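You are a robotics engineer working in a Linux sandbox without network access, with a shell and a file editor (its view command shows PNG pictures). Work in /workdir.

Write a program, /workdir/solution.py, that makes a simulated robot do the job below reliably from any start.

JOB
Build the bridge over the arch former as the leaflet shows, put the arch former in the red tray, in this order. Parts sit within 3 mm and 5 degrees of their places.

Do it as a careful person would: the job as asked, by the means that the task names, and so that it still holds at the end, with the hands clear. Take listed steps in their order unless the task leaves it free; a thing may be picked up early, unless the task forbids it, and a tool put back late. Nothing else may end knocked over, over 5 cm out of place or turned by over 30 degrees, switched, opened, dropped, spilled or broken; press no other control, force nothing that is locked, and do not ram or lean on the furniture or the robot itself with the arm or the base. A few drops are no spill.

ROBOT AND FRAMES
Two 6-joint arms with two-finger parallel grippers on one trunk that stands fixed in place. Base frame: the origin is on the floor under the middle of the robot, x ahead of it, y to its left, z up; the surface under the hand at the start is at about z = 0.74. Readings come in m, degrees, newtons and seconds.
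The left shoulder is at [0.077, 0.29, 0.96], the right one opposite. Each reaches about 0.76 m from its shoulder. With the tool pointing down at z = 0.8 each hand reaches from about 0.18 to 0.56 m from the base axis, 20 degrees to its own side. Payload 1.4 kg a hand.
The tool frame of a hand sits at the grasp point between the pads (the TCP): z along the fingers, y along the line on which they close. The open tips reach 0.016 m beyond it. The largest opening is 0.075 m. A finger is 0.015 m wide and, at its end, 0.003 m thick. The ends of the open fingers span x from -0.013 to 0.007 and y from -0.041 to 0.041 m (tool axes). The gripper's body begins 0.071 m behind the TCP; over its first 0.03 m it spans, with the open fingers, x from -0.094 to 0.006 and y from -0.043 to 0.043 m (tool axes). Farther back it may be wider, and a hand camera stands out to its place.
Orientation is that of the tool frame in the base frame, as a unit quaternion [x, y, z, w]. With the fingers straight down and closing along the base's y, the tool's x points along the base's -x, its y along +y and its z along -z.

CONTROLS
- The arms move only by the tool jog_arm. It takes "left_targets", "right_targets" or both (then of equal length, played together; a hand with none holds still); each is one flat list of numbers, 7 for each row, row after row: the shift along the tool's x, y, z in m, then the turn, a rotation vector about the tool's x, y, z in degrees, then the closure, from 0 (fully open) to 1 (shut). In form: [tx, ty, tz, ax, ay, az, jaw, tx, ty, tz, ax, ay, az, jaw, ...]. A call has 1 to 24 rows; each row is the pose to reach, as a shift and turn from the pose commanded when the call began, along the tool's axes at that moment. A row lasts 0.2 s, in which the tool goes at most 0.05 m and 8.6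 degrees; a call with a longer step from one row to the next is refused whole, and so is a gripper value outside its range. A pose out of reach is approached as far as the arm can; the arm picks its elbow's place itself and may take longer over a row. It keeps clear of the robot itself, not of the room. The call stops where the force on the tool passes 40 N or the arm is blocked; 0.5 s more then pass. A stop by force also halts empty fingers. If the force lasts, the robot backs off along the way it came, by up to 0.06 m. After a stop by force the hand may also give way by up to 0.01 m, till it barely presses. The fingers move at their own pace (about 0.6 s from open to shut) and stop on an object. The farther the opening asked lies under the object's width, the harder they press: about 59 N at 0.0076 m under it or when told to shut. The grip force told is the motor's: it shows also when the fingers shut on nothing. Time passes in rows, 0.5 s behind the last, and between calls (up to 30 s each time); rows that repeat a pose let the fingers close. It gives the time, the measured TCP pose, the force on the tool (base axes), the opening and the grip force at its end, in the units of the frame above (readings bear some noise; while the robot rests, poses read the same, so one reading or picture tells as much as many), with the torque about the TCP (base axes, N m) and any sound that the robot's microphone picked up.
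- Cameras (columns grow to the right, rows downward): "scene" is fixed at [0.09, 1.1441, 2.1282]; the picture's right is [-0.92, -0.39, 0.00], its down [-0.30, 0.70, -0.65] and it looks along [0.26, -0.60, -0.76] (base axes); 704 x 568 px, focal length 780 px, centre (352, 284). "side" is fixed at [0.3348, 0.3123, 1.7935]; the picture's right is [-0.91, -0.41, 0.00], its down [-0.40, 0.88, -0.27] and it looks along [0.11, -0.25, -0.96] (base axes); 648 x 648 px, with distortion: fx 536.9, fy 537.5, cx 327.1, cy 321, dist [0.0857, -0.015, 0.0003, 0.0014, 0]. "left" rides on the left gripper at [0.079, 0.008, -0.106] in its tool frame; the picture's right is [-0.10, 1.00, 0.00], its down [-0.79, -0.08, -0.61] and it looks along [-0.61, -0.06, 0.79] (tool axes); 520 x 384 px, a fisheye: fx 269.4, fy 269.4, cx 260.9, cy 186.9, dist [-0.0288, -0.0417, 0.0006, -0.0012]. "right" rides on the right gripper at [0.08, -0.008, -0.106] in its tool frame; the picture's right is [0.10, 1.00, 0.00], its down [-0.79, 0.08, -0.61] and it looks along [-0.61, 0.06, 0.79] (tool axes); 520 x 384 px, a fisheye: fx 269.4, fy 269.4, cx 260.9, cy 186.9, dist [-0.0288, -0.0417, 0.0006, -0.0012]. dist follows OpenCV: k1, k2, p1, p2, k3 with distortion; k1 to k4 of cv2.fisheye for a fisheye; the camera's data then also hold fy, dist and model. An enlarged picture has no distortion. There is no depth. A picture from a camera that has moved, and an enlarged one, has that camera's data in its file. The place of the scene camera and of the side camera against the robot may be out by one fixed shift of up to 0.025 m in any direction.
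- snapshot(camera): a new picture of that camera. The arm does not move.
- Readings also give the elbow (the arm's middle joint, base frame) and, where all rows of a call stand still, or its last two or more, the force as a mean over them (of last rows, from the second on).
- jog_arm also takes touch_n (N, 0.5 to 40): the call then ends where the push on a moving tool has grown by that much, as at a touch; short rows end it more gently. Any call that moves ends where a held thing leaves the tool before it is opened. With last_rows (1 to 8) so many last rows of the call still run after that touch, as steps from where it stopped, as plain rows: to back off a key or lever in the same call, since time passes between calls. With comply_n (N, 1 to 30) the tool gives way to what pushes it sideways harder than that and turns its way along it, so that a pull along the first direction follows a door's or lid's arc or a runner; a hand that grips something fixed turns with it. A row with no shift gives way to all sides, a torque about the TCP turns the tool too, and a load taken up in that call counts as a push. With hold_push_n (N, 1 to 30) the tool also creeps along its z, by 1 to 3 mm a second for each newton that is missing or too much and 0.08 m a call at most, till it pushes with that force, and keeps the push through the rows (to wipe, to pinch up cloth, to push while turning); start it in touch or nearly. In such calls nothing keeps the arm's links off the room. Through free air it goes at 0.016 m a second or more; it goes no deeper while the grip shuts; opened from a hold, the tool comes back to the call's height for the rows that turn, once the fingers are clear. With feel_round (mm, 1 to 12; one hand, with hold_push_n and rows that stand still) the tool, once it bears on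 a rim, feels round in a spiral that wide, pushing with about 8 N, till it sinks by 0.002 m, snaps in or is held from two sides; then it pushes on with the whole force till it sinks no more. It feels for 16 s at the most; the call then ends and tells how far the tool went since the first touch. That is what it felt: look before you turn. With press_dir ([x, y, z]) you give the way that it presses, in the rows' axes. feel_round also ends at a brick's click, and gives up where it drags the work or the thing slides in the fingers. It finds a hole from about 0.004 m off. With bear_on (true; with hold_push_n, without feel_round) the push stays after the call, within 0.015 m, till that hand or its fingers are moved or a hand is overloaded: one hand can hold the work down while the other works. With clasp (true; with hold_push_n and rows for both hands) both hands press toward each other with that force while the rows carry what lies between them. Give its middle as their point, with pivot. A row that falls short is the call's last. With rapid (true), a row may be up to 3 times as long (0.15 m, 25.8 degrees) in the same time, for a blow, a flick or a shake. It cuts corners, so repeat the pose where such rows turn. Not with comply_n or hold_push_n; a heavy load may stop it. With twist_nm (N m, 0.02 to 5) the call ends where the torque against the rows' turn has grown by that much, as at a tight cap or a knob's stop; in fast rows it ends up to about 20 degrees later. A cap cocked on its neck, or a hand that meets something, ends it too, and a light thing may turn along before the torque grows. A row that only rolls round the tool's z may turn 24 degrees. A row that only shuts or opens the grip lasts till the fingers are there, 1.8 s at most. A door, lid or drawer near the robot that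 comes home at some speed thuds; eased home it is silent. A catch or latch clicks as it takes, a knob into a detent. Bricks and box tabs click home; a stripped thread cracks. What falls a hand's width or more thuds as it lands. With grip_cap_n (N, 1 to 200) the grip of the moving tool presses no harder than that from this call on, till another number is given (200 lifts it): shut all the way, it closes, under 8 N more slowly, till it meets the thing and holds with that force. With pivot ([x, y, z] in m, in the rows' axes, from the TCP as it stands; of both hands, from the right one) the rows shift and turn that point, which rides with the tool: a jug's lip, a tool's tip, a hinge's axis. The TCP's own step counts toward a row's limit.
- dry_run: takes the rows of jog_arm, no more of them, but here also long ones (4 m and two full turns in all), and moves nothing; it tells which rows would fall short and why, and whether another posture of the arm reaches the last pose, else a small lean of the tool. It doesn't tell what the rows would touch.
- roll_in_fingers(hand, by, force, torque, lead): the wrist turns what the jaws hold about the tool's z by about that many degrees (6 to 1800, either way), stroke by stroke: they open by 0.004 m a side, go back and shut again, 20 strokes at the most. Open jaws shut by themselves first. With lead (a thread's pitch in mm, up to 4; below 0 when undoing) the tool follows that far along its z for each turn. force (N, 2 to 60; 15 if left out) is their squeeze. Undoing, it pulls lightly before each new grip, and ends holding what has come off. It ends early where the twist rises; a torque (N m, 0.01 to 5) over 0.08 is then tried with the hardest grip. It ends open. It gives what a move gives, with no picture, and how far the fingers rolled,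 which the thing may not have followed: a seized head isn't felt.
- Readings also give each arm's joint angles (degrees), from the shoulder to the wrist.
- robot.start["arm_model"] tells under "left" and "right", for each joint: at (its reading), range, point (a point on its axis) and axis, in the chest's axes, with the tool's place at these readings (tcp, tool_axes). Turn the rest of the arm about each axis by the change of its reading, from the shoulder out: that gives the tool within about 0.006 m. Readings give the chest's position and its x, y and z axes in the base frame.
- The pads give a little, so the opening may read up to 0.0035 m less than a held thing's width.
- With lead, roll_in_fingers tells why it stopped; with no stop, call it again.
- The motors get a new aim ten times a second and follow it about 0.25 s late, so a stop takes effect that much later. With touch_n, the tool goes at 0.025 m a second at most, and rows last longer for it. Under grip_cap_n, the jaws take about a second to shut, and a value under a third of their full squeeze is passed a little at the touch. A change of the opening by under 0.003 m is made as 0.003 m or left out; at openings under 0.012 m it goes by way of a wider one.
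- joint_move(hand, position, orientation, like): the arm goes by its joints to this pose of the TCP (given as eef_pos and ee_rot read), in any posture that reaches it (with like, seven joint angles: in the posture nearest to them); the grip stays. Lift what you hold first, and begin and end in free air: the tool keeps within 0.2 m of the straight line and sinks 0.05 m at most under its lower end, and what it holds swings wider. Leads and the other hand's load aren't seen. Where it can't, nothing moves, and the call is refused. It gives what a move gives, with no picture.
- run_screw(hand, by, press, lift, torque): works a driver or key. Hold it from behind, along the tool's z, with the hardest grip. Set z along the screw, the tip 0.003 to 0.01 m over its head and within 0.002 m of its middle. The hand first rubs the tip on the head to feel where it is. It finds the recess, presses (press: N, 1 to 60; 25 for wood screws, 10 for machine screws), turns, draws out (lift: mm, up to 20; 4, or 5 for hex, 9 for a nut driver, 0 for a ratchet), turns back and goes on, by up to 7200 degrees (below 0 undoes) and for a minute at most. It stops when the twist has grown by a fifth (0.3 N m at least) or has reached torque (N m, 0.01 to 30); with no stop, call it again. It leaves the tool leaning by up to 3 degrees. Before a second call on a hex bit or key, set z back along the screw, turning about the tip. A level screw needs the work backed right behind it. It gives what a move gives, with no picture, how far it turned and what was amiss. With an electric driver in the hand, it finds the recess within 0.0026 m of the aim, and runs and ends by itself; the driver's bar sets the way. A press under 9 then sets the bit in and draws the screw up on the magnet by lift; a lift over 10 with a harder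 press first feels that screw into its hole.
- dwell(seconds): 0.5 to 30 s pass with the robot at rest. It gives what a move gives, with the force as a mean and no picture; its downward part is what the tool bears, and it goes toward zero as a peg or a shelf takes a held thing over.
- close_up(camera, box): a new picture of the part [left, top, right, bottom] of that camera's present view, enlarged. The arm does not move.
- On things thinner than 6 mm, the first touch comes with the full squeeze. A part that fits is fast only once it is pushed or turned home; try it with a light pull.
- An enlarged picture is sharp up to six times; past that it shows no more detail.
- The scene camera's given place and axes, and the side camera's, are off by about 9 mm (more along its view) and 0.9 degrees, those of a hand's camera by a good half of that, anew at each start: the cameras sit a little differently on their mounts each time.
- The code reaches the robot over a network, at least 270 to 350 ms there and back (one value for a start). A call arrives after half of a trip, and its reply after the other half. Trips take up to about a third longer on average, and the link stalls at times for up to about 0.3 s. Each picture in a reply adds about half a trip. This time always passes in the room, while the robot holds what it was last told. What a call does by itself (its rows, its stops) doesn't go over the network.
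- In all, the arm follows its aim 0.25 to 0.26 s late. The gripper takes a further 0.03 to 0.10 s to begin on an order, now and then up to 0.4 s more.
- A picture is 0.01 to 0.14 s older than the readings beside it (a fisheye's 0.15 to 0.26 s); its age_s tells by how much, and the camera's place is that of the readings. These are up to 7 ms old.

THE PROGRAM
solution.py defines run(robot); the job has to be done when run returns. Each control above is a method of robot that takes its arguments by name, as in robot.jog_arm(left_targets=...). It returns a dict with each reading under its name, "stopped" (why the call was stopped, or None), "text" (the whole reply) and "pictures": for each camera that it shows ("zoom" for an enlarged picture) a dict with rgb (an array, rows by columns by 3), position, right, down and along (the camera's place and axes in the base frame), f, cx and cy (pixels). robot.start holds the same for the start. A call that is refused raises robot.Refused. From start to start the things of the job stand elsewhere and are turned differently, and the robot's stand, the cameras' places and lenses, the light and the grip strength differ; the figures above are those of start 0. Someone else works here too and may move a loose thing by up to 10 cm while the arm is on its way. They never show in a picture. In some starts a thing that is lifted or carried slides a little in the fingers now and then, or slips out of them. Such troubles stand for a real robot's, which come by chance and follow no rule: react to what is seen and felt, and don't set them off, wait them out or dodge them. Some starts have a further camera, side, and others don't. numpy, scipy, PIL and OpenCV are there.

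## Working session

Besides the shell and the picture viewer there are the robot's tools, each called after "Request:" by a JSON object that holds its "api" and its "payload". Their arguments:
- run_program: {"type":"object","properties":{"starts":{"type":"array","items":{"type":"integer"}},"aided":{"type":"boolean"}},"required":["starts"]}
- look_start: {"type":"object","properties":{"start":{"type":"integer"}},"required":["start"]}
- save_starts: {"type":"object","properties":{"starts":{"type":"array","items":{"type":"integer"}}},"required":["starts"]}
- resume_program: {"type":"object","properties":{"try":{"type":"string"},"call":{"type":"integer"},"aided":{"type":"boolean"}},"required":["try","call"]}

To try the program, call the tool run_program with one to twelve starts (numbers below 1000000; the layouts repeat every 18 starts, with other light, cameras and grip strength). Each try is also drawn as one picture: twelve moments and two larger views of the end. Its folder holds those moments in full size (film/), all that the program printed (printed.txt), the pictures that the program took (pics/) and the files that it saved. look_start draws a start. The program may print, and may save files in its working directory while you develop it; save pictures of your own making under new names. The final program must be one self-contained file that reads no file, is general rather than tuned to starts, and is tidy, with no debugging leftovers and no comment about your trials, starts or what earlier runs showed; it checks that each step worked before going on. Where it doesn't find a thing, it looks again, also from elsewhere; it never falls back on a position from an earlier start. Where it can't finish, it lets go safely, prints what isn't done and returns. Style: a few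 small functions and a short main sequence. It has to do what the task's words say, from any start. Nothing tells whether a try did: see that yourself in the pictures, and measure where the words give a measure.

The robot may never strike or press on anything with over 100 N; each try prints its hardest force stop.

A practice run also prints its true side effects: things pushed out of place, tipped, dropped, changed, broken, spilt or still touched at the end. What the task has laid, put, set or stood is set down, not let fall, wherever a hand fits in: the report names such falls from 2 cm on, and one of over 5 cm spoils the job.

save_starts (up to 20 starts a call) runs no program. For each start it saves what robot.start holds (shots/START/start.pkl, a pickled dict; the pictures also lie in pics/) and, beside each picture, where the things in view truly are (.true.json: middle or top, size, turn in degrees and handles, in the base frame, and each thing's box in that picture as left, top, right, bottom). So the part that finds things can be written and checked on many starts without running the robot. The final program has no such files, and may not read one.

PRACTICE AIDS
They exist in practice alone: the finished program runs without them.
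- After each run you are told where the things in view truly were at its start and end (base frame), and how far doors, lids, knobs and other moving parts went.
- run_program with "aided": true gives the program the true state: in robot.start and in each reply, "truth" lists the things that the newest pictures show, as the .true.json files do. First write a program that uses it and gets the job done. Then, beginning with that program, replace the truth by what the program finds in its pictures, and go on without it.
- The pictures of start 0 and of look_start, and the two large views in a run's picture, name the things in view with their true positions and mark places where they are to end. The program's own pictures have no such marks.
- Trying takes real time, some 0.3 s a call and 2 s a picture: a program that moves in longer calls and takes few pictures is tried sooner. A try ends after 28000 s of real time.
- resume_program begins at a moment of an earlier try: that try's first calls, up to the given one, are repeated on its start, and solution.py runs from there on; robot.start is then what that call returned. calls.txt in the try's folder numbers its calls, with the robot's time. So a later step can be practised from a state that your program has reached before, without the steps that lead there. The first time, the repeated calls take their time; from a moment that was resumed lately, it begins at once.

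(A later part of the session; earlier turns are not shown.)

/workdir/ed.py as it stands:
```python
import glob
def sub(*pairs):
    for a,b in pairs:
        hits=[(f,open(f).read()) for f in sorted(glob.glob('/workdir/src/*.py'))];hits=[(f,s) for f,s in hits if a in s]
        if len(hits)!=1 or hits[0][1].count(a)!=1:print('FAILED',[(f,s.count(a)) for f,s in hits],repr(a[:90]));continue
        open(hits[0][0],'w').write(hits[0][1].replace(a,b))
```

```bash
cd /workdir && cat build.py && wc -l src/* && grep -n "def way_in" -A60 src/l_build.py
```

```text
# joins src/*.py into one clean file: python3 build.py OUT
import ast,glob,sys
DEV={'trace','note','keep','truth'}
HEAD=open('/workdir/src/head.txt').read()
text=''.join(open(f).read() for f in sorted(glob.glob('/workdir/src/[a-z]_*.py')))
def dev(n):
    if isinstance(n,ast.Expr):return isinstance(n.value,ast.Call) and getattr(n.value.func,'id','') in DEV
    return isinstance(n,ast.If) and not n.orelse and all(map(dev,n.body))
drop=set()
for n in ast.walk(ast.parse(text)):
    if dev(n):drop|=set(range(n.lineno,n.end_lineno+1))
text=''.join(l for i,l in enumerate(text.splitlines(True),1) if i not in drop)
for old,new in(('def do_job(cell, first=0):\n','def run(robot):\n    cell = Cell(robot)\n'),('list(enumerate(STEPS.values()))[first:]','enumerate(STEPS.values())')):
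    assert text.count(old)==1,old;text=text.replace(old,new)
text=HEAD+text
tree=ast.parse(text);ns={};exec(compile(text,'solution','exec'),ns)
import builtins,symtable
def free(t):
    for s in t.get_symbols():
        if s.is_global() and s.is_referenced() and s.get_name() not in ns and not hasattr(builtins,s.get_name()):print('UNDEFINED',t.get_name(),s.get_name())
        if t.get_type()=='function' and s.is_local() and not s.is_referenced() and not s.get_name().startswith(('_','.')) and not any(c.lookup(s.get_name()).is_free() for c in allkids(t) if s.get_name() in c.get_identifiers()):print('unused',t.get_name(),s.get_name())
    for c in t.get_children():free(c)
def allkids(t):
    for c in t.get_children():yield c;yield from allkids(c)
free(symtable.symtable(text,'solution','exec'))
import re
for n in ast.walk(tree):
    if isinstance(n,(ast.FunctionDef,ast.ClassDef)) and not n.name.startswith('__') and n.name!='run' and len(re.findall(r'\b'+n.name+r'\b',text))<2:print('never used',n.name)
open(sys.argv[1],'w').write(text);print(len(text.splitlines()),'lines; longest',max(map(len,text.splitlines())))
  141 src/a_geom.py
   92 src/b_shapes.py
  114 src/c_vision.py
  258 src/d_arm.py
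  183 src/f_plan.py
   76 src/g_cell.py
  150 src/h_hands.py
    5 src/head.txt
  205 src/i_find.py
   71 src/j_job.py
  174 src/k_check.py
  221 src/l_build.py
   62 src/m_main.py
 1752 total
8:def way_in(site, goal):
9-    """The poses by which a part goes the last bit: the first is just clear of what it meets, the last is where it is let go."""
10-    kind, outward, tilt = site.kind, np.sign(site.T[1, 3]), np.degrees(np.arcsin(abs(goal[2, 0])))
11-    if kind == "abutment":       # the near inner corner dips into the pocket and slides up against its walls; then the rest follows
12-        corner = apply(goal, np.array([-22 * outward, -32.7, 0]) * MM)
13-        steep = pivoted(goal, corner, Y, min(0, tilt - 5))
14-        dipped = pivoted(steep, corner, X, 3.5 * outward)
15-        return [shift(x, y * outward, z) @ T for x, y, z, T in ((2.2, 2.2, 10, dipped), (2.2, 2.2, 1.5, dipped), (-3, -3, 1.5, dipped),
16-                                                                (-3, -2, 0.5, steep), (-1.5, -0.5, -1, goal))]
17-    if "stone" in kind:          # a tipped stone kicks back as it falls flat, and the former will drag the crown a little
18-        slope = np.degrees(np.arccos(site.T[2, 2]))
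19-        x, y = 1.5 - slope / 40 + min(0.16 * tilt, 3), outward * (36 - slope) / 30
20-        return [shift(x, 0, 6 if outward else 8) @ goal, shift(x, y, 1) @ goal]
21-    if kind == "former":         # it must not come down on the stop strip
22-        return [shift(-1.5, 0, 8) @ goal, shift(-1, 0, 0) @ goal]
23-    return [shift(z=14 if kind == "lamp" else 12) @ goal, shift(z=-2) @ goal]
24-
25-
26-def sight_load(cell, move, site, known=None):
27-    """Measures the held part in the fingers, and sights the bridge unless the deck hides it."""
28-    arm, part = move.arm, move.part
29-    check_grip(move)
30-    view = arm.look(np.vstack([part.body.corners, surroundings(cell, site)]), 20)
31-    seen = known if known is not None and part.kind == "deck" else sight_bridge(cell, arm, view)
32-    check_hold(cell, move, view)
33-    if known is None:
34-        check_standing(cell, arm, view, seen)
35-    return seen
36-
37-
38-def choose_goal(cell, move, site):
39-    """The pose for letting go that suits best how the part sits in the fingers."""
40-    arm, (goals, costs) = move.arm, goals_for(site.kind, cell.place(site))
41-    room = np.array([arm.room(np.array(way_in(site, goal)) @ inv(arm.held)).min() for goal in goals])
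42-    costs = np.where(apart(goals, move.goal)[1] < 30, costs + 10 * np.clip(1 - room, 0, None), np.inf)
43-    choice = cell.easiest([arm], goals @ inv(arm.held), costs, [move.width, move.opening], move.part, least=0.4)
44-    if not choice:
45-        raise Trouble(f"the {site.kind} sits too far askew in the fingers")
46-    trace("  goal", between(cell.place(site), goals[choice[1]]), room[choice[1]])
47-    return goals[choice[1]]
48-
49-
50-def insert(cell, move, site, goal, seen):
51-    """Brings the held part home; where it stays proud, it is tried again a little to the side."""
52-    arm, part, way = move.arm, move.part, way_in(site, goal)
53-    for x, y, yaw in SEARCH:
54-        arm.move(seen @ way[0] @ inv(arm.held), pace=6)
55-        seen = sight_load(cell, move, site, seen)
56-        trace("hover miss", between(seen @ way[0], part.T))
57-        first, *rest = [moved(seen @ T, [x, y, 0, 0, 0, yaw]) @ inv(arm.held) for T in way]
58-        arm.settle(first)
59-        for T in rest:
60-            arm.move(T, pace=2.5, touching=True)
61-            trace("  lag", between(arm.aim, arm.read))
62-        seen = sight_load(cell, move, site, seen)
63-        proud = (part.body.corners - part.shape.body.at(seen @ goal).corners)[:, 2].max() / MM
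64-        trace("end miss", between(seen @ way[-1], part.T), round(proud, 1))
65-        astray = np.linalg.norm(between(seen @ way[-1], part.T)[:2])
66-        if astray < 6 and ("stone" in part.kind or proud < (6 if part.kind == "deck" else 4)):
67-            break
68-    else:
```

```bash
cd /workdir && cat src/m_main.py && cat src/k_check.py
```

```text
# ---------------------------------------------------------------- the job

def free_hands(cell):
    """Lifts both hands, lays down what they hold and opens them."""
    for arm in cell.arms:
        with contextlib.suppress(Trouble):
            arm.move(backed(arm.tool, 30), pace=6)
        if arm.part and arm.width > 2:
            put_aside(cell, arm)
        arm.part = None
        arm.grip(OPEN)


def get_bearings(cell):
    for arm in cell.arms:
        calibrate(cell, arm)
    survey(cell)


def persevere(cell, step):
    """Does a step; after trouble it frees the hands, finds everything anew and goes on."""
    for attempt in range(8):
        try:
            if attempt:
                free_hands(cell)
            if attempt and step is not get_bearings:
                inspect(cell)
                survey(cell)
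            return step(cell)
        except (Trouble, cell.robot.Refused) as trouble:
            trace("TROUBLE", trouble)
            last = trouble
    raise Trouble(last)


STEPS = {
    "finding the parts": get_bearings,
    "building the arch": functools.partial(build, sites=ARCH),
    "setting piers, deck and lamp": functools.partial(build, sites=SITES),
    "drawing the former out": draw_out,
    "checking the bridge": check_bridge,
    "putting the former in the tray": put_away,
}


def do_job(cell, first=0):
    for done, step in list(enumerate(STEPS.values()))[first:]:
        try:
            trace("STEP", done)
            persevere(cell, step)
        except Trouble as trouble:
            print(f"Not done: {', '.join(list(STEPS)[done:])}. The trouble: {trouble}.")
            break
    else:
        wrong = [part.kind for part in misfits(cell) + empty_sites(cell, SITES[1:])]
        print(f"Not in place: {', '.join(wrong)}." if wrong else "The bridge stands and the former lies in the tray.")
    with contextlib.suppress(Trouble, cell.robot.Refused):
        free_hands(cell)
        for arm in cell.arms:
            park(cell, arm)


# ---------------------------------------------------------------- checking the bridge and setting it right

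SEATED = (2, 1, 0.7, 0.7, 0.7, 1)                 # how far a part that went in well may be from its place


def surroundings(cell, site):
    return apply(cell.place(site), np.vstack([box((-45, 45), (-55, 55), (-20, 20)) * MM, SHAPES[site.kind].body.corners]))


def sight_bridge(cell, arm, view, without=()):
    """The step from where the bridge is mapped to where this arm sees it from here."""
    others = [part.body for part in cell.parts if part.site is None or part in without]
    fit = best_fit(cell.bridge(without), cell.plate.T, view, (2, 0.5), arm.blockers() + others)
    note("bridge", cell.plate, fit)
    if fit.score < (0.35 if apart(fit.T, cell.plate.T)[0] < 7 else 0.5):
        raise Trouble("the bridge does not show where it stood")
    if fit.count > 150 and fit.score > 0.5:
        arm.learn_landmark(cell.plate.T, fit)
    before, view.T = view.T, arm.tool @ arm.mount
    return view.T @ inv(before) @ fit.T @ inv(cell.plate.T)


def check_standing(cell, arm, view, seen):
    """Makes sure that the built parts in the picture are still there."""
    for part in cell.built():
        blockers = arm.blockers() + [body.at(seen) for body in cell.bodies(without=part)]
        fit = Fit(part.shape, seen @ part.T, view, SEATED, blockers)
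        if fit.count > 70 and fit.score < 0.3:
            note("gone", part, fit)
            raise Trouble(f"the {part.kind} has left its place")


def miss(cell, part, T=None):
    """How far a built part's middle lies from its place, and how the part is turned."""
    middle = pose(part.shape.middle)
    return between(cell.place(part.site) @ middle, (part.T if T is None else T) @ middle) * [1, 1, 1, 1, 1, part.kind != "lamp"]


def seated(cell, part):
    """Whether a part bears on what it should. The stones and the former can still slide across the bridge."""
    limits = {"former": (99, 3, 3, 3, 3, 4), "stone": (99, 2.3, 2, 4.5, 3.5, 4), "keystone": (99, 2.3, 2, 4.5, 3.5, 4),
              "abutment": (2.5, 2.5, 2, 2.5, 2.5, 3)}.get(part.kind, (3, 3, 3.5, 4, 4, 4))
    return (abs(miss(cell, part)) < limits).all()


def misfits(cell):
    return [part for part in cell.built() if not seated(cell, part) or "stone" in part.kind and not -1.4 < miss(cell, part)[0] < 2.6]


def measure(cell, arm, parts, doubted=None):
    """How far built parts show from their places; None for one that should show there and does not."""
    view = arm.look(np.vstack([surroundings(cell, part.site) for part in parts]))
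    above = [other for other in cell.built() if other.site not in ARCH and parts[0].site in ARCH]
    seen, misses = sight_bridge(cell, arm, view, without=[doubted] + above), {}
    for part in parts:
        blockers = arm.blockers() + [body.at(seen) for body in cell.bodies(without=part)]
        guess = seen @ (part.T if seated(cell, part) else cell.place(part.site))
        fit = best_fit(part.shape, guess, view, SEATED, blockers, (1, 3, 8))
        if 5 < fit.count < 60:
            fit = best_fit(part.shape, guess, arm.look(apply(guess, part.shape.body.corners)), SEATED, blockers, (1, 3, 8))
        note("built", part, fit)
        if fit.count >= 40 or part is doubted:
            misses[part] = miss(cell, part, inv(seen) @ fit.T) if fit.count >= 40 and fit.score >= 0.45 else None
            trace("SITS", label(part), misses[part], round(fit.score, 2), fit.count)
    truth(cell)
    return misses


def record(cell, part, off):
    """Puts a measured part on the map. One that is seated keeps only the offsets that it is free to have."""
    place, middle = cell.place(part.site), pose(part.shape.middle)
    part.T = moved(place @ middle, off) @ inv(middle)
    if seated(cell, part):
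        part.T = moved(place, off * ((1, 1, 0, 0, 0, 1) if part.kind == "former" else ("stone" in part.kind, 0, 0, 0, 0, 0)))


def look_closer(cell, part):
    """Measures a built part from three sides, as one picture hardly tells its distance; forgets it where it does not show."""
    arm, weights, misses = cell.arms[0 if part.middle[1] > 0 else 1], [], []
    for lean, yaw, roll in ((5, 0, 0), (45, 0, 0), (15, 50, 25)):
        look_over(cell, arm, part.middle / MM, lean, yaw, roll, distance=220)
        if (off := measure(cell, arm, [part], part)[part]) is not None:
            sight = np.r_[unit(part.middle - (arm.tool @ arm.mount)[:3, 3]), 0, 0, 0]
            weights.append(np.eye(6) - 0.98 * np.outer(sight, sight))
            misses.append(off)
    if misses:
        trace("FUSED", label(part), np.linalg.solve(sum(weights), sum(map(np.dot, weights, misses))), len(misses))
        record(cell, part, np.linalg.solve(sum(weights), sum(map(np.dot, weights, misses))))
    else:
        trace("LOST", label(part))
        cell.parts.remove(part)


def review(cell, arm, parts, doubted=None):
    """Measures built parts from where the hand is, and looks closer at those that seem amiss."""
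    for part, off in measure(cell, arm, parts, doubted).items():
        if off is not None:
            record(cell, part, off)
        if off is None or part in misfits(cell):
            look_closer(cell, part)


def check_work(cell, arm, part):
    """Measures a part that the hand has just left, and the stones beside it."""
    near = [other for other in cell.built() if "stone" in other.kind and 0 < np.linalg.norm(other.middle - part.middle) < 40 * MM]
    review(cell, arm, [part] + near, part)


def inspect(cell):
    """Measures all that is built, the arch and what stands above it, each half with the arm on its side."""
    for arm, sites in itertools.product(cell.arms, (ARCH, SITES[len(ARCH):])):
        if parts := [part for part in cell.built() if part.site in sites and part.site.T[1, 3] * arm.side >= 0]:
            look_over(cell, arm, apply(cell.plate.T, np.array([0, 55 * arm.side, 60]) * MM) / MM, 15, 15, distance=250)
            review(cell, arm, parts)


def push(cell, part, point, direction):
    """Pushes a stone to its place with the shut fingertips, at a point of it (mm); tells whether a hand could get at it."""
    place, tips = cell.place(part.site), Body.joined(fingers(0))
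    stone, run_up = part.shape.body.at(place), 5 - miss(cell, part)[:3] @ direction

    def setback(T):
        """How far the tool at T has to stay back for the fingers just to touch the stone in its place."""
        return next((d for d in np.arange(0, 14, 0.25) if tips.at(moved(T, -d * direction)).gap(stone) > 0), 99)

    leans, yaws = np.mgrid[0:91:10, -90:91:30].reshape(2, -1)
    tools = pose(apply(place, np.array(point) * MM)) @ turn(Y, -leans) @ turn(Z, yaws) @ DOWN @ shift(z=-16)
    setbacks = np.array([setback(T) for T in tools])
    tools = moved(tools, -np.outer(setbacks, direction))
    choice = cell.easiest(cell.arms, tools, np.where(setbacks < 14, setbacks / 3 + abs(yaws) / 90, np.inf), 0, part, bulk=6)
    if not choice:
        return False
    arm, end = choice[0], tools[choice[1]]
    trace("PUSH", label(part), miss(cell, part), direction, arm.name, leans[choice[1]], yaws[choice[1]], setbacks[choice[1]])
    ready, arm.opening = moved(end, -run_up * direction), 0
    travel(cell, arm, ready @ shift(z=-35))
    arm.move(sight_bridge(cell, arm, arm.look(surroundings(cell, part.site))) @ ready, pace=5)
    seen = sight_bridge(cell, arm, arm.look(surroundings(cell, part.site)), without=[part])
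    arm.settle(seen @ end, abs(direction))
    arm.move(seen @ ready, pace=4)
    arm.move(seen @ ready @ shift(z=-35), pace=6)
    arm.grip(OPEN)
    check_work(cell, arm, part)
    return True


def set_right(cell, part):
    """Tries the gentlest remedy for a part that is out of place; the last is to take it up anew. Tells whether there was one."""
    off = miss(cell, part)
    distance, angle = np.linalg.norm(off.reshape(2, 3), axis=1)
    if "stone" in part.kind and seated(cell, part):
        if push(cell, part, *(((-22, 0, 11), X) if off[0] < 0 else ((22, 0, 18), -X))):
            return True
    elif "stone" in part.kind and distance < 7 and angle < 12 and part.touch_ups < 3:
        if push(cell, part, (0, 0, 25.8), -cell.place(part.site)[:3, 2]):
            return True
    bears = any(other.body.gap(part.body) < 3 for other in cell.built() if other.site.rank > part.site.rank)
    if bears or cell.of_kind("former")[0] not in cell.built() or seated(cell, part) and distance < 2.8:
        return False
    trace("REPICK", label(part))
    part.site = None
    return True


def touch_up(cell):
    """Sets right, the worst first, what is out of place on the bridge."""
    while wrong := [part for part in misfits(cell) if part.touch_ups < 4]:
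        keep(cell)
        part = max(wrong, key=lambda part: np.linalg.norm(miss(cell, part)[:3]))
        part.touch_ups += 1
        if not set_right(cell, part):
            part.touch_ups = 4
```

```bash
cd /workdir && cp -r src old/src_ctx9 && python3 - <<'EOF'
from ed import sub
sub(("x, y = 1.5 - slope / 40 + min(0.16 * tilt, 3), outward * (36 - slope) / 30",
     "x, y = 1.5 - slope / 40 + min(tilt / (9 if slope > 27 else 6), 3), outward * (36 - slope) / 30"))
EOF
cat src/head.txt; cat src/i_find.py; sed -n 68,221p src/l_build.py
```

```text
"""Builds the toy arch bridge over its former in the leaflet's order, then draws the former out and lays it in the red tray.

Everything is measured with the hand cameras, by fitting the parts' known shapes to the edges in the pictures; the same
fits teach each arm how far it truly is from its readings. The job itself is listed in STEPS, at the end.
"""


# ---------------------------------------------------------------- finding things

KIT = {"tray": 1, "deck": 1, "former": 1, "abutment": 2, "pier": 2, "keystone": 1, "stone": 6, "lamp": 1}     # large things first
TRUST = 0.52


def colour_maps(view):
    """Where each of the kit's colours shows, judged against the grey of the table."""
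    image = np.log(cv2.GaussianBlur(view.image, (0, 0), 1) + 2)
    pale = image[(np.ptp(image, axis=2) < 0.25) & (image[..., 1] >= np.percentile(image[..., 1], 60))]
    red, green, blue = np.moveaxis(image - (np.median(pale, 0) if len(pale) else 0), -1, 0)
    warm, cool, dark = red - green, blue - green, ndimage.grey_closing(green, 101) - green
    return {"tan": (warm - cool > 0.09) & (warm > -0.02) & (warm < 0.22), "orange": (warm > 0.2) & (cool < -0.4),
            "red": (warm > 0.45) & (cool > -0.4), "grey": (warm - cool < 0.07) & (abs(warm) < 0.12) & (dark > 0.2),
            "slate": (abs(warm) < 0.2) & (abs(cool) < 0.25) & (dark > 0.7), "bottle": (warm < -0.05) & (green < -0.35),
            "green": warm < -0.08}


def silhouette(view, solids, margin=0):
    mask = np.zeros(view.image.shape[:2], np.uint8)
    for solid in solids:
        pixels, depth = view.project(solid)
        if depth.min() > 0.01:
            cv2.fillConvexPoly(mask, cv2.convexHull(pixels.round().astype(np.int32)), 1)
    return cv2.dilate(mask, np.ones((2 * margin + 1,) * 2, np.uint8)) > 0


class Search:
    """The search for one kind of thing in a wide picture, among the known bodies."""

    UNSEEN = 0.3                 # what a point counts that is covered or outside the picture

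    def __init__(self, view, kind, known):
        self.view, self.shape, self.known = view, SHAPES[kind], known
        self.colour = self.shape.solids[0][0]
        self.inside = np.vstack([corners.mean(0) + share * (corners[::len(corners) // 8] - corners.mean(0))
                                 for own, corners in self.shape.solids[:2] if own == self.colour for share in (0.8, 0.45)])
        self.covered = silhouette(view, [solid for body in known for solid in body.solids()
                                         if solid[:, 2].max() > PLATE_Z + 2 * MM or kind == "lamp"], 3)
        self.coloured = np.where(self.covered, self.UNSEEN, colour_maps(view)[self.colour])
        edges = cv2.Canny(cv2.GaussianBlur(view.image, (0, 0), 1.2).astype(np.uint8), 12, 30)
        self.to_edge = cv2.distanceTransform(255 - edges, cv2.DIST_L2, 3)

    def sample(self, picture, points, beyond):
        u, v = np.moveaxis(self.view.project(points)[0].round().astype(int), -1, 0)
        within = (u >= 0) & (v >= 0) & (u < self.view.size[0]) & (v < self.view.size[1])
        return np.where(within, picture[v * within, u * within], beyond)

    def rim(self, rest):
        """Points along the edges that show from above."""
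        shape = self.shape
        upper = (np.maximum(shape.left @ rest[2, :3], shape.right @ rest[2, :3]) > 0.7) & ~shape.smooth
        marks = np.r_[0, np.cumsum(np.linalg.norm(shape.end - shape.start, axis=1)[upper] ** 0.5)]
        ends = np.stack([shape.start[upper], shape.end[upper]], 1).reshape(-1, 3)
        return np.column_stack([np.interp(np.linspace(0, marks[-1], 32), np.repeat(marks, 2)[1:-1], end) for end in ends.T])

    def guesses(self, rest, area, yaws):
        """Poses of the thing, lying as `rest` somewhere in the area (mm), that suit the colours and edges, with their merits."""
        radius = np.ptp(self.shape.body.corners, axis=0).max() / 2 / MM
        step = np.clip(radius / 9, 3, 7)
        places = shift(*np.meshgrid(np.arange(*area[0], step), np.arange(*area[1], step)))[..., :3, 3].reshape(-1, 3)
        middles = places + apply(rest, self.shape.middle)
        scale = MM * self.view.f / self.view.project(middles)[1]
        likely = (self.sample(self.coloured, middles, 0) == 1) & (self.sample(self.to_edge, middles, 0) < radius * scale)
        places, blur, rim = places[likely, None], step * scale[likely, None], self.rim(rest)
        for T in turn(Z, np.arange(*yaws, step / radius / DEG)) @ rest:
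            colour = self.sample(self.coloured, places + apply(T, self.inside), self.UNSEEN).mean(1)
            good = colour > 0.55
            merits = colour[good] + np.exp(-(self.sample(self.to_edge, places[good] + apply(T, rim), 99) / blur[good]) ** 2).mean(1)
            yield pose(places[good, 0][merits > 1.1]) @ T, merits[merits > 1.1]

    def fits(self, ways, spread, count):
        """Fits of the best guesses that differ from each other."""
        poses, merits = map(np.concatenate, zip(*(guess for way in ways for guess in self.guesses(*way))))
        corners = apply(poses, self.inside[:8])
        for _ in range(count):
            if merits.any():
                best = merits.argmax()
                merits[np.linalg.norm(corners - corners[best], axis=2).max(1) < 14 * MM] = 0
                yield Fit(self.shape, poses[best].copy(), self.view, spread, self.known)

    def evidence(self, T):
        """How well the colour fills the silhouette at T and ends with it, times the share of it that shows; and that share."""
        share = np.mean(self.sample(self.covered, apply(T, self.inside), True) == 0)
        own, others = ([apply(T, corners) for colour, corners in self.shape.solids if (colour == self.colour) == same] for same in (1, 0))
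        inside = silhouette(self.view, own) & ~silhouette(self.view, others) & ~self.covered
        ring = silhouette(self.view, own + others, 8) & ~silhouette(self.view, own + others, 2) & ~self.covered
        if not (inside.any() and ring.any()):
            return 0.0, 0.0
        shadows = 0.4 if self.colour == "grey" else 0        # they have the colour of the grey parts
        return share * (self.coloured[inside].mean() - max(0, self.coloured[ring].mean() - shadows)), share


def finds(searches, ways, spread, count):
    """Fits from each picture, the most trusted first; trust needs clear edges there and the right colours in all pictures."""
    def trust(fit):
        evidence, share = np.sum([search.evidence(fit.T) for search in searches], 0)
        return np.sqrt(fit.score * max(0, evidence) / (share + 0.3))
    return sorted(((trust(fit), fit) for search in searches for fit in search.fits(ways, spread, count)), key=lambda find: -find[0])


def look_over(cell, arm, target, lean=0, yaw=0, roll=0, distance=330):
    """Takes the hand camera to where it sees the target (mm) ahead of the fingers."""
    leans, backs = np.meshgrid(lean + np.arange(-15, 41, 5), np.arange(0, 200, 20))
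    R = turn(X, -arm.side * roll) @ turn(Y, -leans.ravel()) @ turn(Z, -arm.side * yaw) @ DOWN
    sight = R[:, :3, :3] @ [-np.sin(18 * DEG), 0, np.cos(18 * DEG)]
    T = shift(-backs.ravel()) @ pose((target - sight * distance) * MM) @ R @ pose(-arm.mount[:3, 3])
    lack = np.maximum.reduce([15 - arm.room(T), 10 - arm.trunk_room(T), 880 - T[:, 2, 3] / MM]).clip(0)
    things = Body.joined([TABLE] + cell.bodies())
    T = T[np.argsort(10 * lack + abs(leans.ravel() - lean) + backs.ravel() / 2)]
    travel(cell, arm, next((tool for tool in T if arm.body(tool, OPEN).gap(things) > 25), T[0]))


def wide_view(arm):
    return arm.look(apply(arm.tool @ arm.mount, box((-1, 1), (-1, 1), [1])))


def find_plate(cell, arm):
    for x, y, yaw in ((530, -40, 10), (530, 200, 0), (530, -280, 0), (400, 0, 30), (650, 0, 30)):
        look_over(cell, arm, (x, y, TABLE_Z / MM), 15, yaw, distance=420)
        way = shift(z=PLATE_Z / MM), ((300, 800), (-500, 500)), (-20, 20)
        for trust, fit in finds([Search(wide_view(arm), "plate", arm.blockers())], [way], (15, 3), 6):
            if trust > 0.3 and fit.score > 0.5:
                note(f"found {trust:.2f}", Part("plate", fit.T), fit)
                return fit
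    raise Trouble("the plate does not show")


def calibrate(cell, arm):
    """Learns the camera's place on the hand from the fingers, and the arm's errors from the plate."""
    for opening in (45, OPEN):
        arm.grip(opening)
        view = arm.look(apply(arm.tool, box((-40, 6), (-45, 45), (-25, 16)) * MM))
        view.T = arm.mount
        fit = Fit(finger_outline(arm.width), np.eye(4), view, (np.sqrt(arm.covariance[15, 15]) + 0.3, 0.5))
        trace("finger", round(fit.score, 2))
        if fit.score > 0.5:
            arm.learn_mount(fit)
    fit = find_plate(cell, arm)
    cell.plate = cell.plate or Part("plate", pose([*fit.T[:2, 3], PLATE_Z]))
    arm.learn_landmark(cell.plate.T, fit)
    target, sightings = cell.plate.middle / MM, 0
    for lean, yaw, roll in ((15, 0, 0), (25, 45, 0), (20, 65, 30), (45, 20, -15), (20, -70, 10), (10, -30, -15)):
        look_over(cell, arm, target, lean, yaw, roll, distance=270)
        fit = best_fit(cell.plate.shape, cell.plate.T, arm.look(cell.plate.body.corners), (4, 1), arm.blockers())
        note("plate", cell.plate, fit)
        if fit.score > 0.38:
            arm.learn_landmark(cell.plate.T, fit)
            sightings += 1
    if sightings < 3:
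        raise Trouble(f"the {arm.name} hand's camera does not see the plate well")
    trace("errors", arm.errors, arm.trim(arm.errors))


def ways_to_lie(kind, plate, thorough):
    """Where and how to search for a kind of part: on the table or on the plate; the former also half on both."""
    x, y, _ = plate[:3, 3] / MM
    table, top = ((x - 300, x + 170), (y - 620, y + 620)), ((x - 95, x + 45), (y - 150, y + 150))
    downs = RESTS[kind][:None if thorough else 1]
    tilted = [(0.23 * np.cos(a), 0.23 * np.sin(a), -1) for a in np.arange(0, 360, 45) * DEG] if kind == "former" else []
    return [(shift(z=z / MM) @ resting(kind, down), area, (0, 360 / len(symmetries(kind)) if down is downs[0] else 360))
            for z, area, options in ((TABLE_Z, table, downs + tilted), (PLATE_Z, top, downs)) for down in options]


def missing(cell):
    return [kind for kind, count in KIT.items() if len(cell.of_kind(kind)) < count]


def identify(cell, views, thorough):
    """Fills the cell's list of parts from wide pictures."""
    cell.parts = [part for part in cell.parts if part.site is not None]
    for kind, count in KIT.items():
        ways, spread = ways_to_lie(kind, cell.plate.T, thorough), (5, 5) if kind == "former" else LYING
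        wanted = count - len(cell.of_kind(kind))
        searches = [Search(view, kind, hand + cell.bodies()) for view, hand in views if wanted]
        for trust, fit in finds(searches, ways, spread, 2 * wanted + 3):
            part, eye = Part(kind, fit.T), fit.view.T[:3, 3]
            seen_already = any(other.body.hides((2 * part.middle - eye)[None], eye)[0] for other in cell.of_kind(kind))
            overlaps = any(part.body.gap(other.body) < -5 for other in cell.parts)
            if trust > TRUST and len(cell.of_kind(kind)) < count and not seen_already and not overlaps:
                note(f"found {trust:.2f}", part, fit)
                cell.parts.append(part)
            elif not seen_already and not overlaps:
                trace("runner-up", kind, f"{trust:.2f}")
                break


def survey(cell):
    """Finds the tray and all parts that are not built in; looks again from elsewhere while some are missing."""
    views = []
    for stations in ([(-200, 130, 0, 0), (-20, 130, 15, 0), (-20, 390, 15, 0), (-200, 390, 0, 0)],
                     [(-170, 20, 0, -40), (60, 60, 30, 30), (60, 300, 20, -30), (-60, 520, 5, 30), (-200, 500, 0, -50), (-170, 260, 0, 50)]):
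        for arm in cell.arms:
            for x, y, lean, yaw in stations:
                look_over(cell, arm, cell.plate.T[:3, 3] / MM + [x, y * arm.side, -16], lean, yaw)
                views.append((wide_view(arm), arm.blockers()))
            park(cell, arm)
        for thorough in (False, True):
            identify(cell, views, thorough)
            if not missing(cell):
                return
        trace("MISSING", missing(cell))
    raise Trouble(f"not found: {', '.join(missing(cell))}")
    else:
        raise Trouble(f"the {part.kind} does not go in")
    axes = np.array([part.kind in ("stone", "keystone", "former"), part.kind == "former", 0])
    off = between(part.T, seen @ way[-1])[:3] * axes
    if np.linalg.norm(off) > 0.5:
        arm.aim = arm.read
        arm.settle(moved(arm.tool, off), axes)


def build_in(cell, move, site):
    """Sets the held part in its place on the bridge and looks whether it sits there."""
    arm, part = move.arm, move.part
    beside = shift(-70, 0, 30) if part.kind == "deck" else shift(z=35)
    travel(cell, arm, beside @ move.goal @ inv(arm.held))
    seen = sight_load(cell, move, site)
    try:
        insert(cell, move, site, choose_goal(cell, move, site), seen)
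        let_go(arm, move.opening)
    finally:
        if not arm.part:         # set down, or slipped out above its place
            part.site, part.T = site, cell.place(site)
    check_work(cell, arm, part)


def carry_out(cell, move, site=None):
    """Takes the move's part up, and builds it in at the site or lays it down."""
    trace("MOVE", describe(move))
    move.arm.failed.append(move.tool)
    if reach_round(cell, move):
        take_hold(move)
        move.arm.move(shift(z=30) @ move.arm.tool, pace=6)
        check_grip(move)
        if move.last and site is not None:
            build_in(cell, move, site)
        else:
            lay_down(cell, move)
    move.arm.failed.pop()


def fill(cell, site):
    """Does the next move towards having a part at the site."""
    kind = site.kind
    place = SHAPES[kind].body.at(cell.place(site))
    there = sorted((part for part in cell.loose() if part.body.gap(place) < 0), key=lambda part: -part.middle[2])
    aside = [part for part in there[:1] if part.kind != kind] or [part for part in cell.loose() if walled_in(cell, part)]
    if aside:
        carry_out(cell, plan_aside(cell, aside[0]))
    else:
        parts = there[:1] or [part for part in cell.loose() if part.kind == kind]
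        carry_out(cell, plan(cell, parts, *goals_for(kind, cell.place(site))), site)


def empty_sites(cell, sites):
    return [site for site in sites if site not in [part.site for part in cell.parts]]


def build(cell, sites):
    """Fills the sites in their order, and looks over the whole at the end."""
    inspected = False
    for _ in range(50):
        touch_up(cell)
        if missing(cell):
            survey(cell)
        keep(cell)
        if empty := empty_sites(cell, sites):
            fill(cell, empty[0])
        elif inspected:
            return
        else:
            inspect(cell)
            inspected = True
    raise Trouble("the building makes no headway")


# ---------------------------------------------------------------- taking the former away

DRAWN = 68.0                     # mm that the former is slid out from under the arch


def slide_former(cell, move, y):
    """Pulls the held former out in short steps. It brushes the stones unless it keeps the y at which it was seen at rest."""
    arm, former = move.arm, move.part
    lead = 2.2 * np.tanh((former.middle[1] / MM - 300 * arm.side) / 150)     # under the pull the arm yields towards its shoulder
    for count in range(25):
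        view = arm.look(surroundings(cell, former.site))
        seen = sight_bridge(cell, arm, view, without=[former])
        check_hold(cell, move, view)
        off = between(seen @ cell.place(former.site), former.T)
        trace("DRAW", off, between(arm.aim, arm.read)[:3])
        truth(cell)
        if off[0] < 8 - DRAWN:
            return
        length = min(2 + count, 4) if off[0] > -42 else DRAWN + off[0]
        arm.move(shift(-length, 0.5 * (y - off[1]) + lead * (count == 0)) @ arm.true_pose(arm.aim, arm.errors), pace=4, touching=True)
    raise Trouble("the former does not come out")


def draw_out(cell):
    """Slides the former out by its handle, with a grip so light that it stays flat on the plate."""
    former = cell.of_kind("former")[0]
    keep(cell)
    if former.site is None:
        return
    planner = Planner(cell.arms, cell.fixed(without=former), cell.loose())
    move = planner.first_move([former], cell.place(former.site) @ shift([-DRAWN]), np.zeros(1), np.zeros((0, 4, 4)))
    if not move or not reach_round(cell, move):
        raise Trouble("the fingers do not get round the former's handle")
    trace("MOVE", describe(move), move.grasp[:3, 3] / MM)
    arm, former.touch_ups = move.arm, former.touch_ups + 1
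    seen = sight_bridge(cell, arm, arm.look(surroundings(cell, former.site)), without=[former])
    find_again(cell, arm, former)
    rest = between(seen @ cell.place(former.site), former.T)
    trace("REST", rest)
    arm.settle(move.tool, Y)
    take_hold(move, force=2 + 3 * former.touch_ups)
    try:
        slide_former(cell, move, rest[1])
    finally:
        let_go(arm, move.opening)
    former.site = None
    find_again(cell, arm, former)


def check_bridge(cell):
    """Makes sure that the bridge stands without the former."""
    inspect(cell)
    for part in cell.built():
        part.touch_ups = 0
    touch_up(cell)


def in_tray(cell):
    former, tray = cell.of_kind("former")[0], cell.of_kind("tray")[0]
    corners = apply(inv(tray.T), former.body.corners) / MM
    return (abs(corners[:, :2]) < [94, 79]).all() and corners[:, 2].min() < 10


def put_away(cell):
    """Lays the former in the tray, and looks from above whether it lies there."""
    former, tray = cell.of_kind("former")[0], cell.of_kind("tray")[0]
    inside = turn(Z, np.arange(0, 360, 10)) @ shift(16, 0, 4)
    spare = (np.array([91, 76]) - abs(apply(inside, former.shape.body.corners)[..., :2]).max(1) / MM).min(1)
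    for _ in range(8):
        keep(cell)
        if not in_tray(cell):
            carry_out(cell, plan(cell, [former], tray.T @ inside[spare > 4], 0.4 * np.clip(10 - spare[spare > 4], 0, None)))
            continue
        arm = cell.arms[0 if tray.middle[1] > 0 else 1]
        look_over(cell, arm, tray.middle / MM, 15, distance=280)
        for part in (tray, former):
            find_again(cell, arm, part)
        if in_tray(cell):
            return
    raise Trouble("the former does not get into the tray")
```

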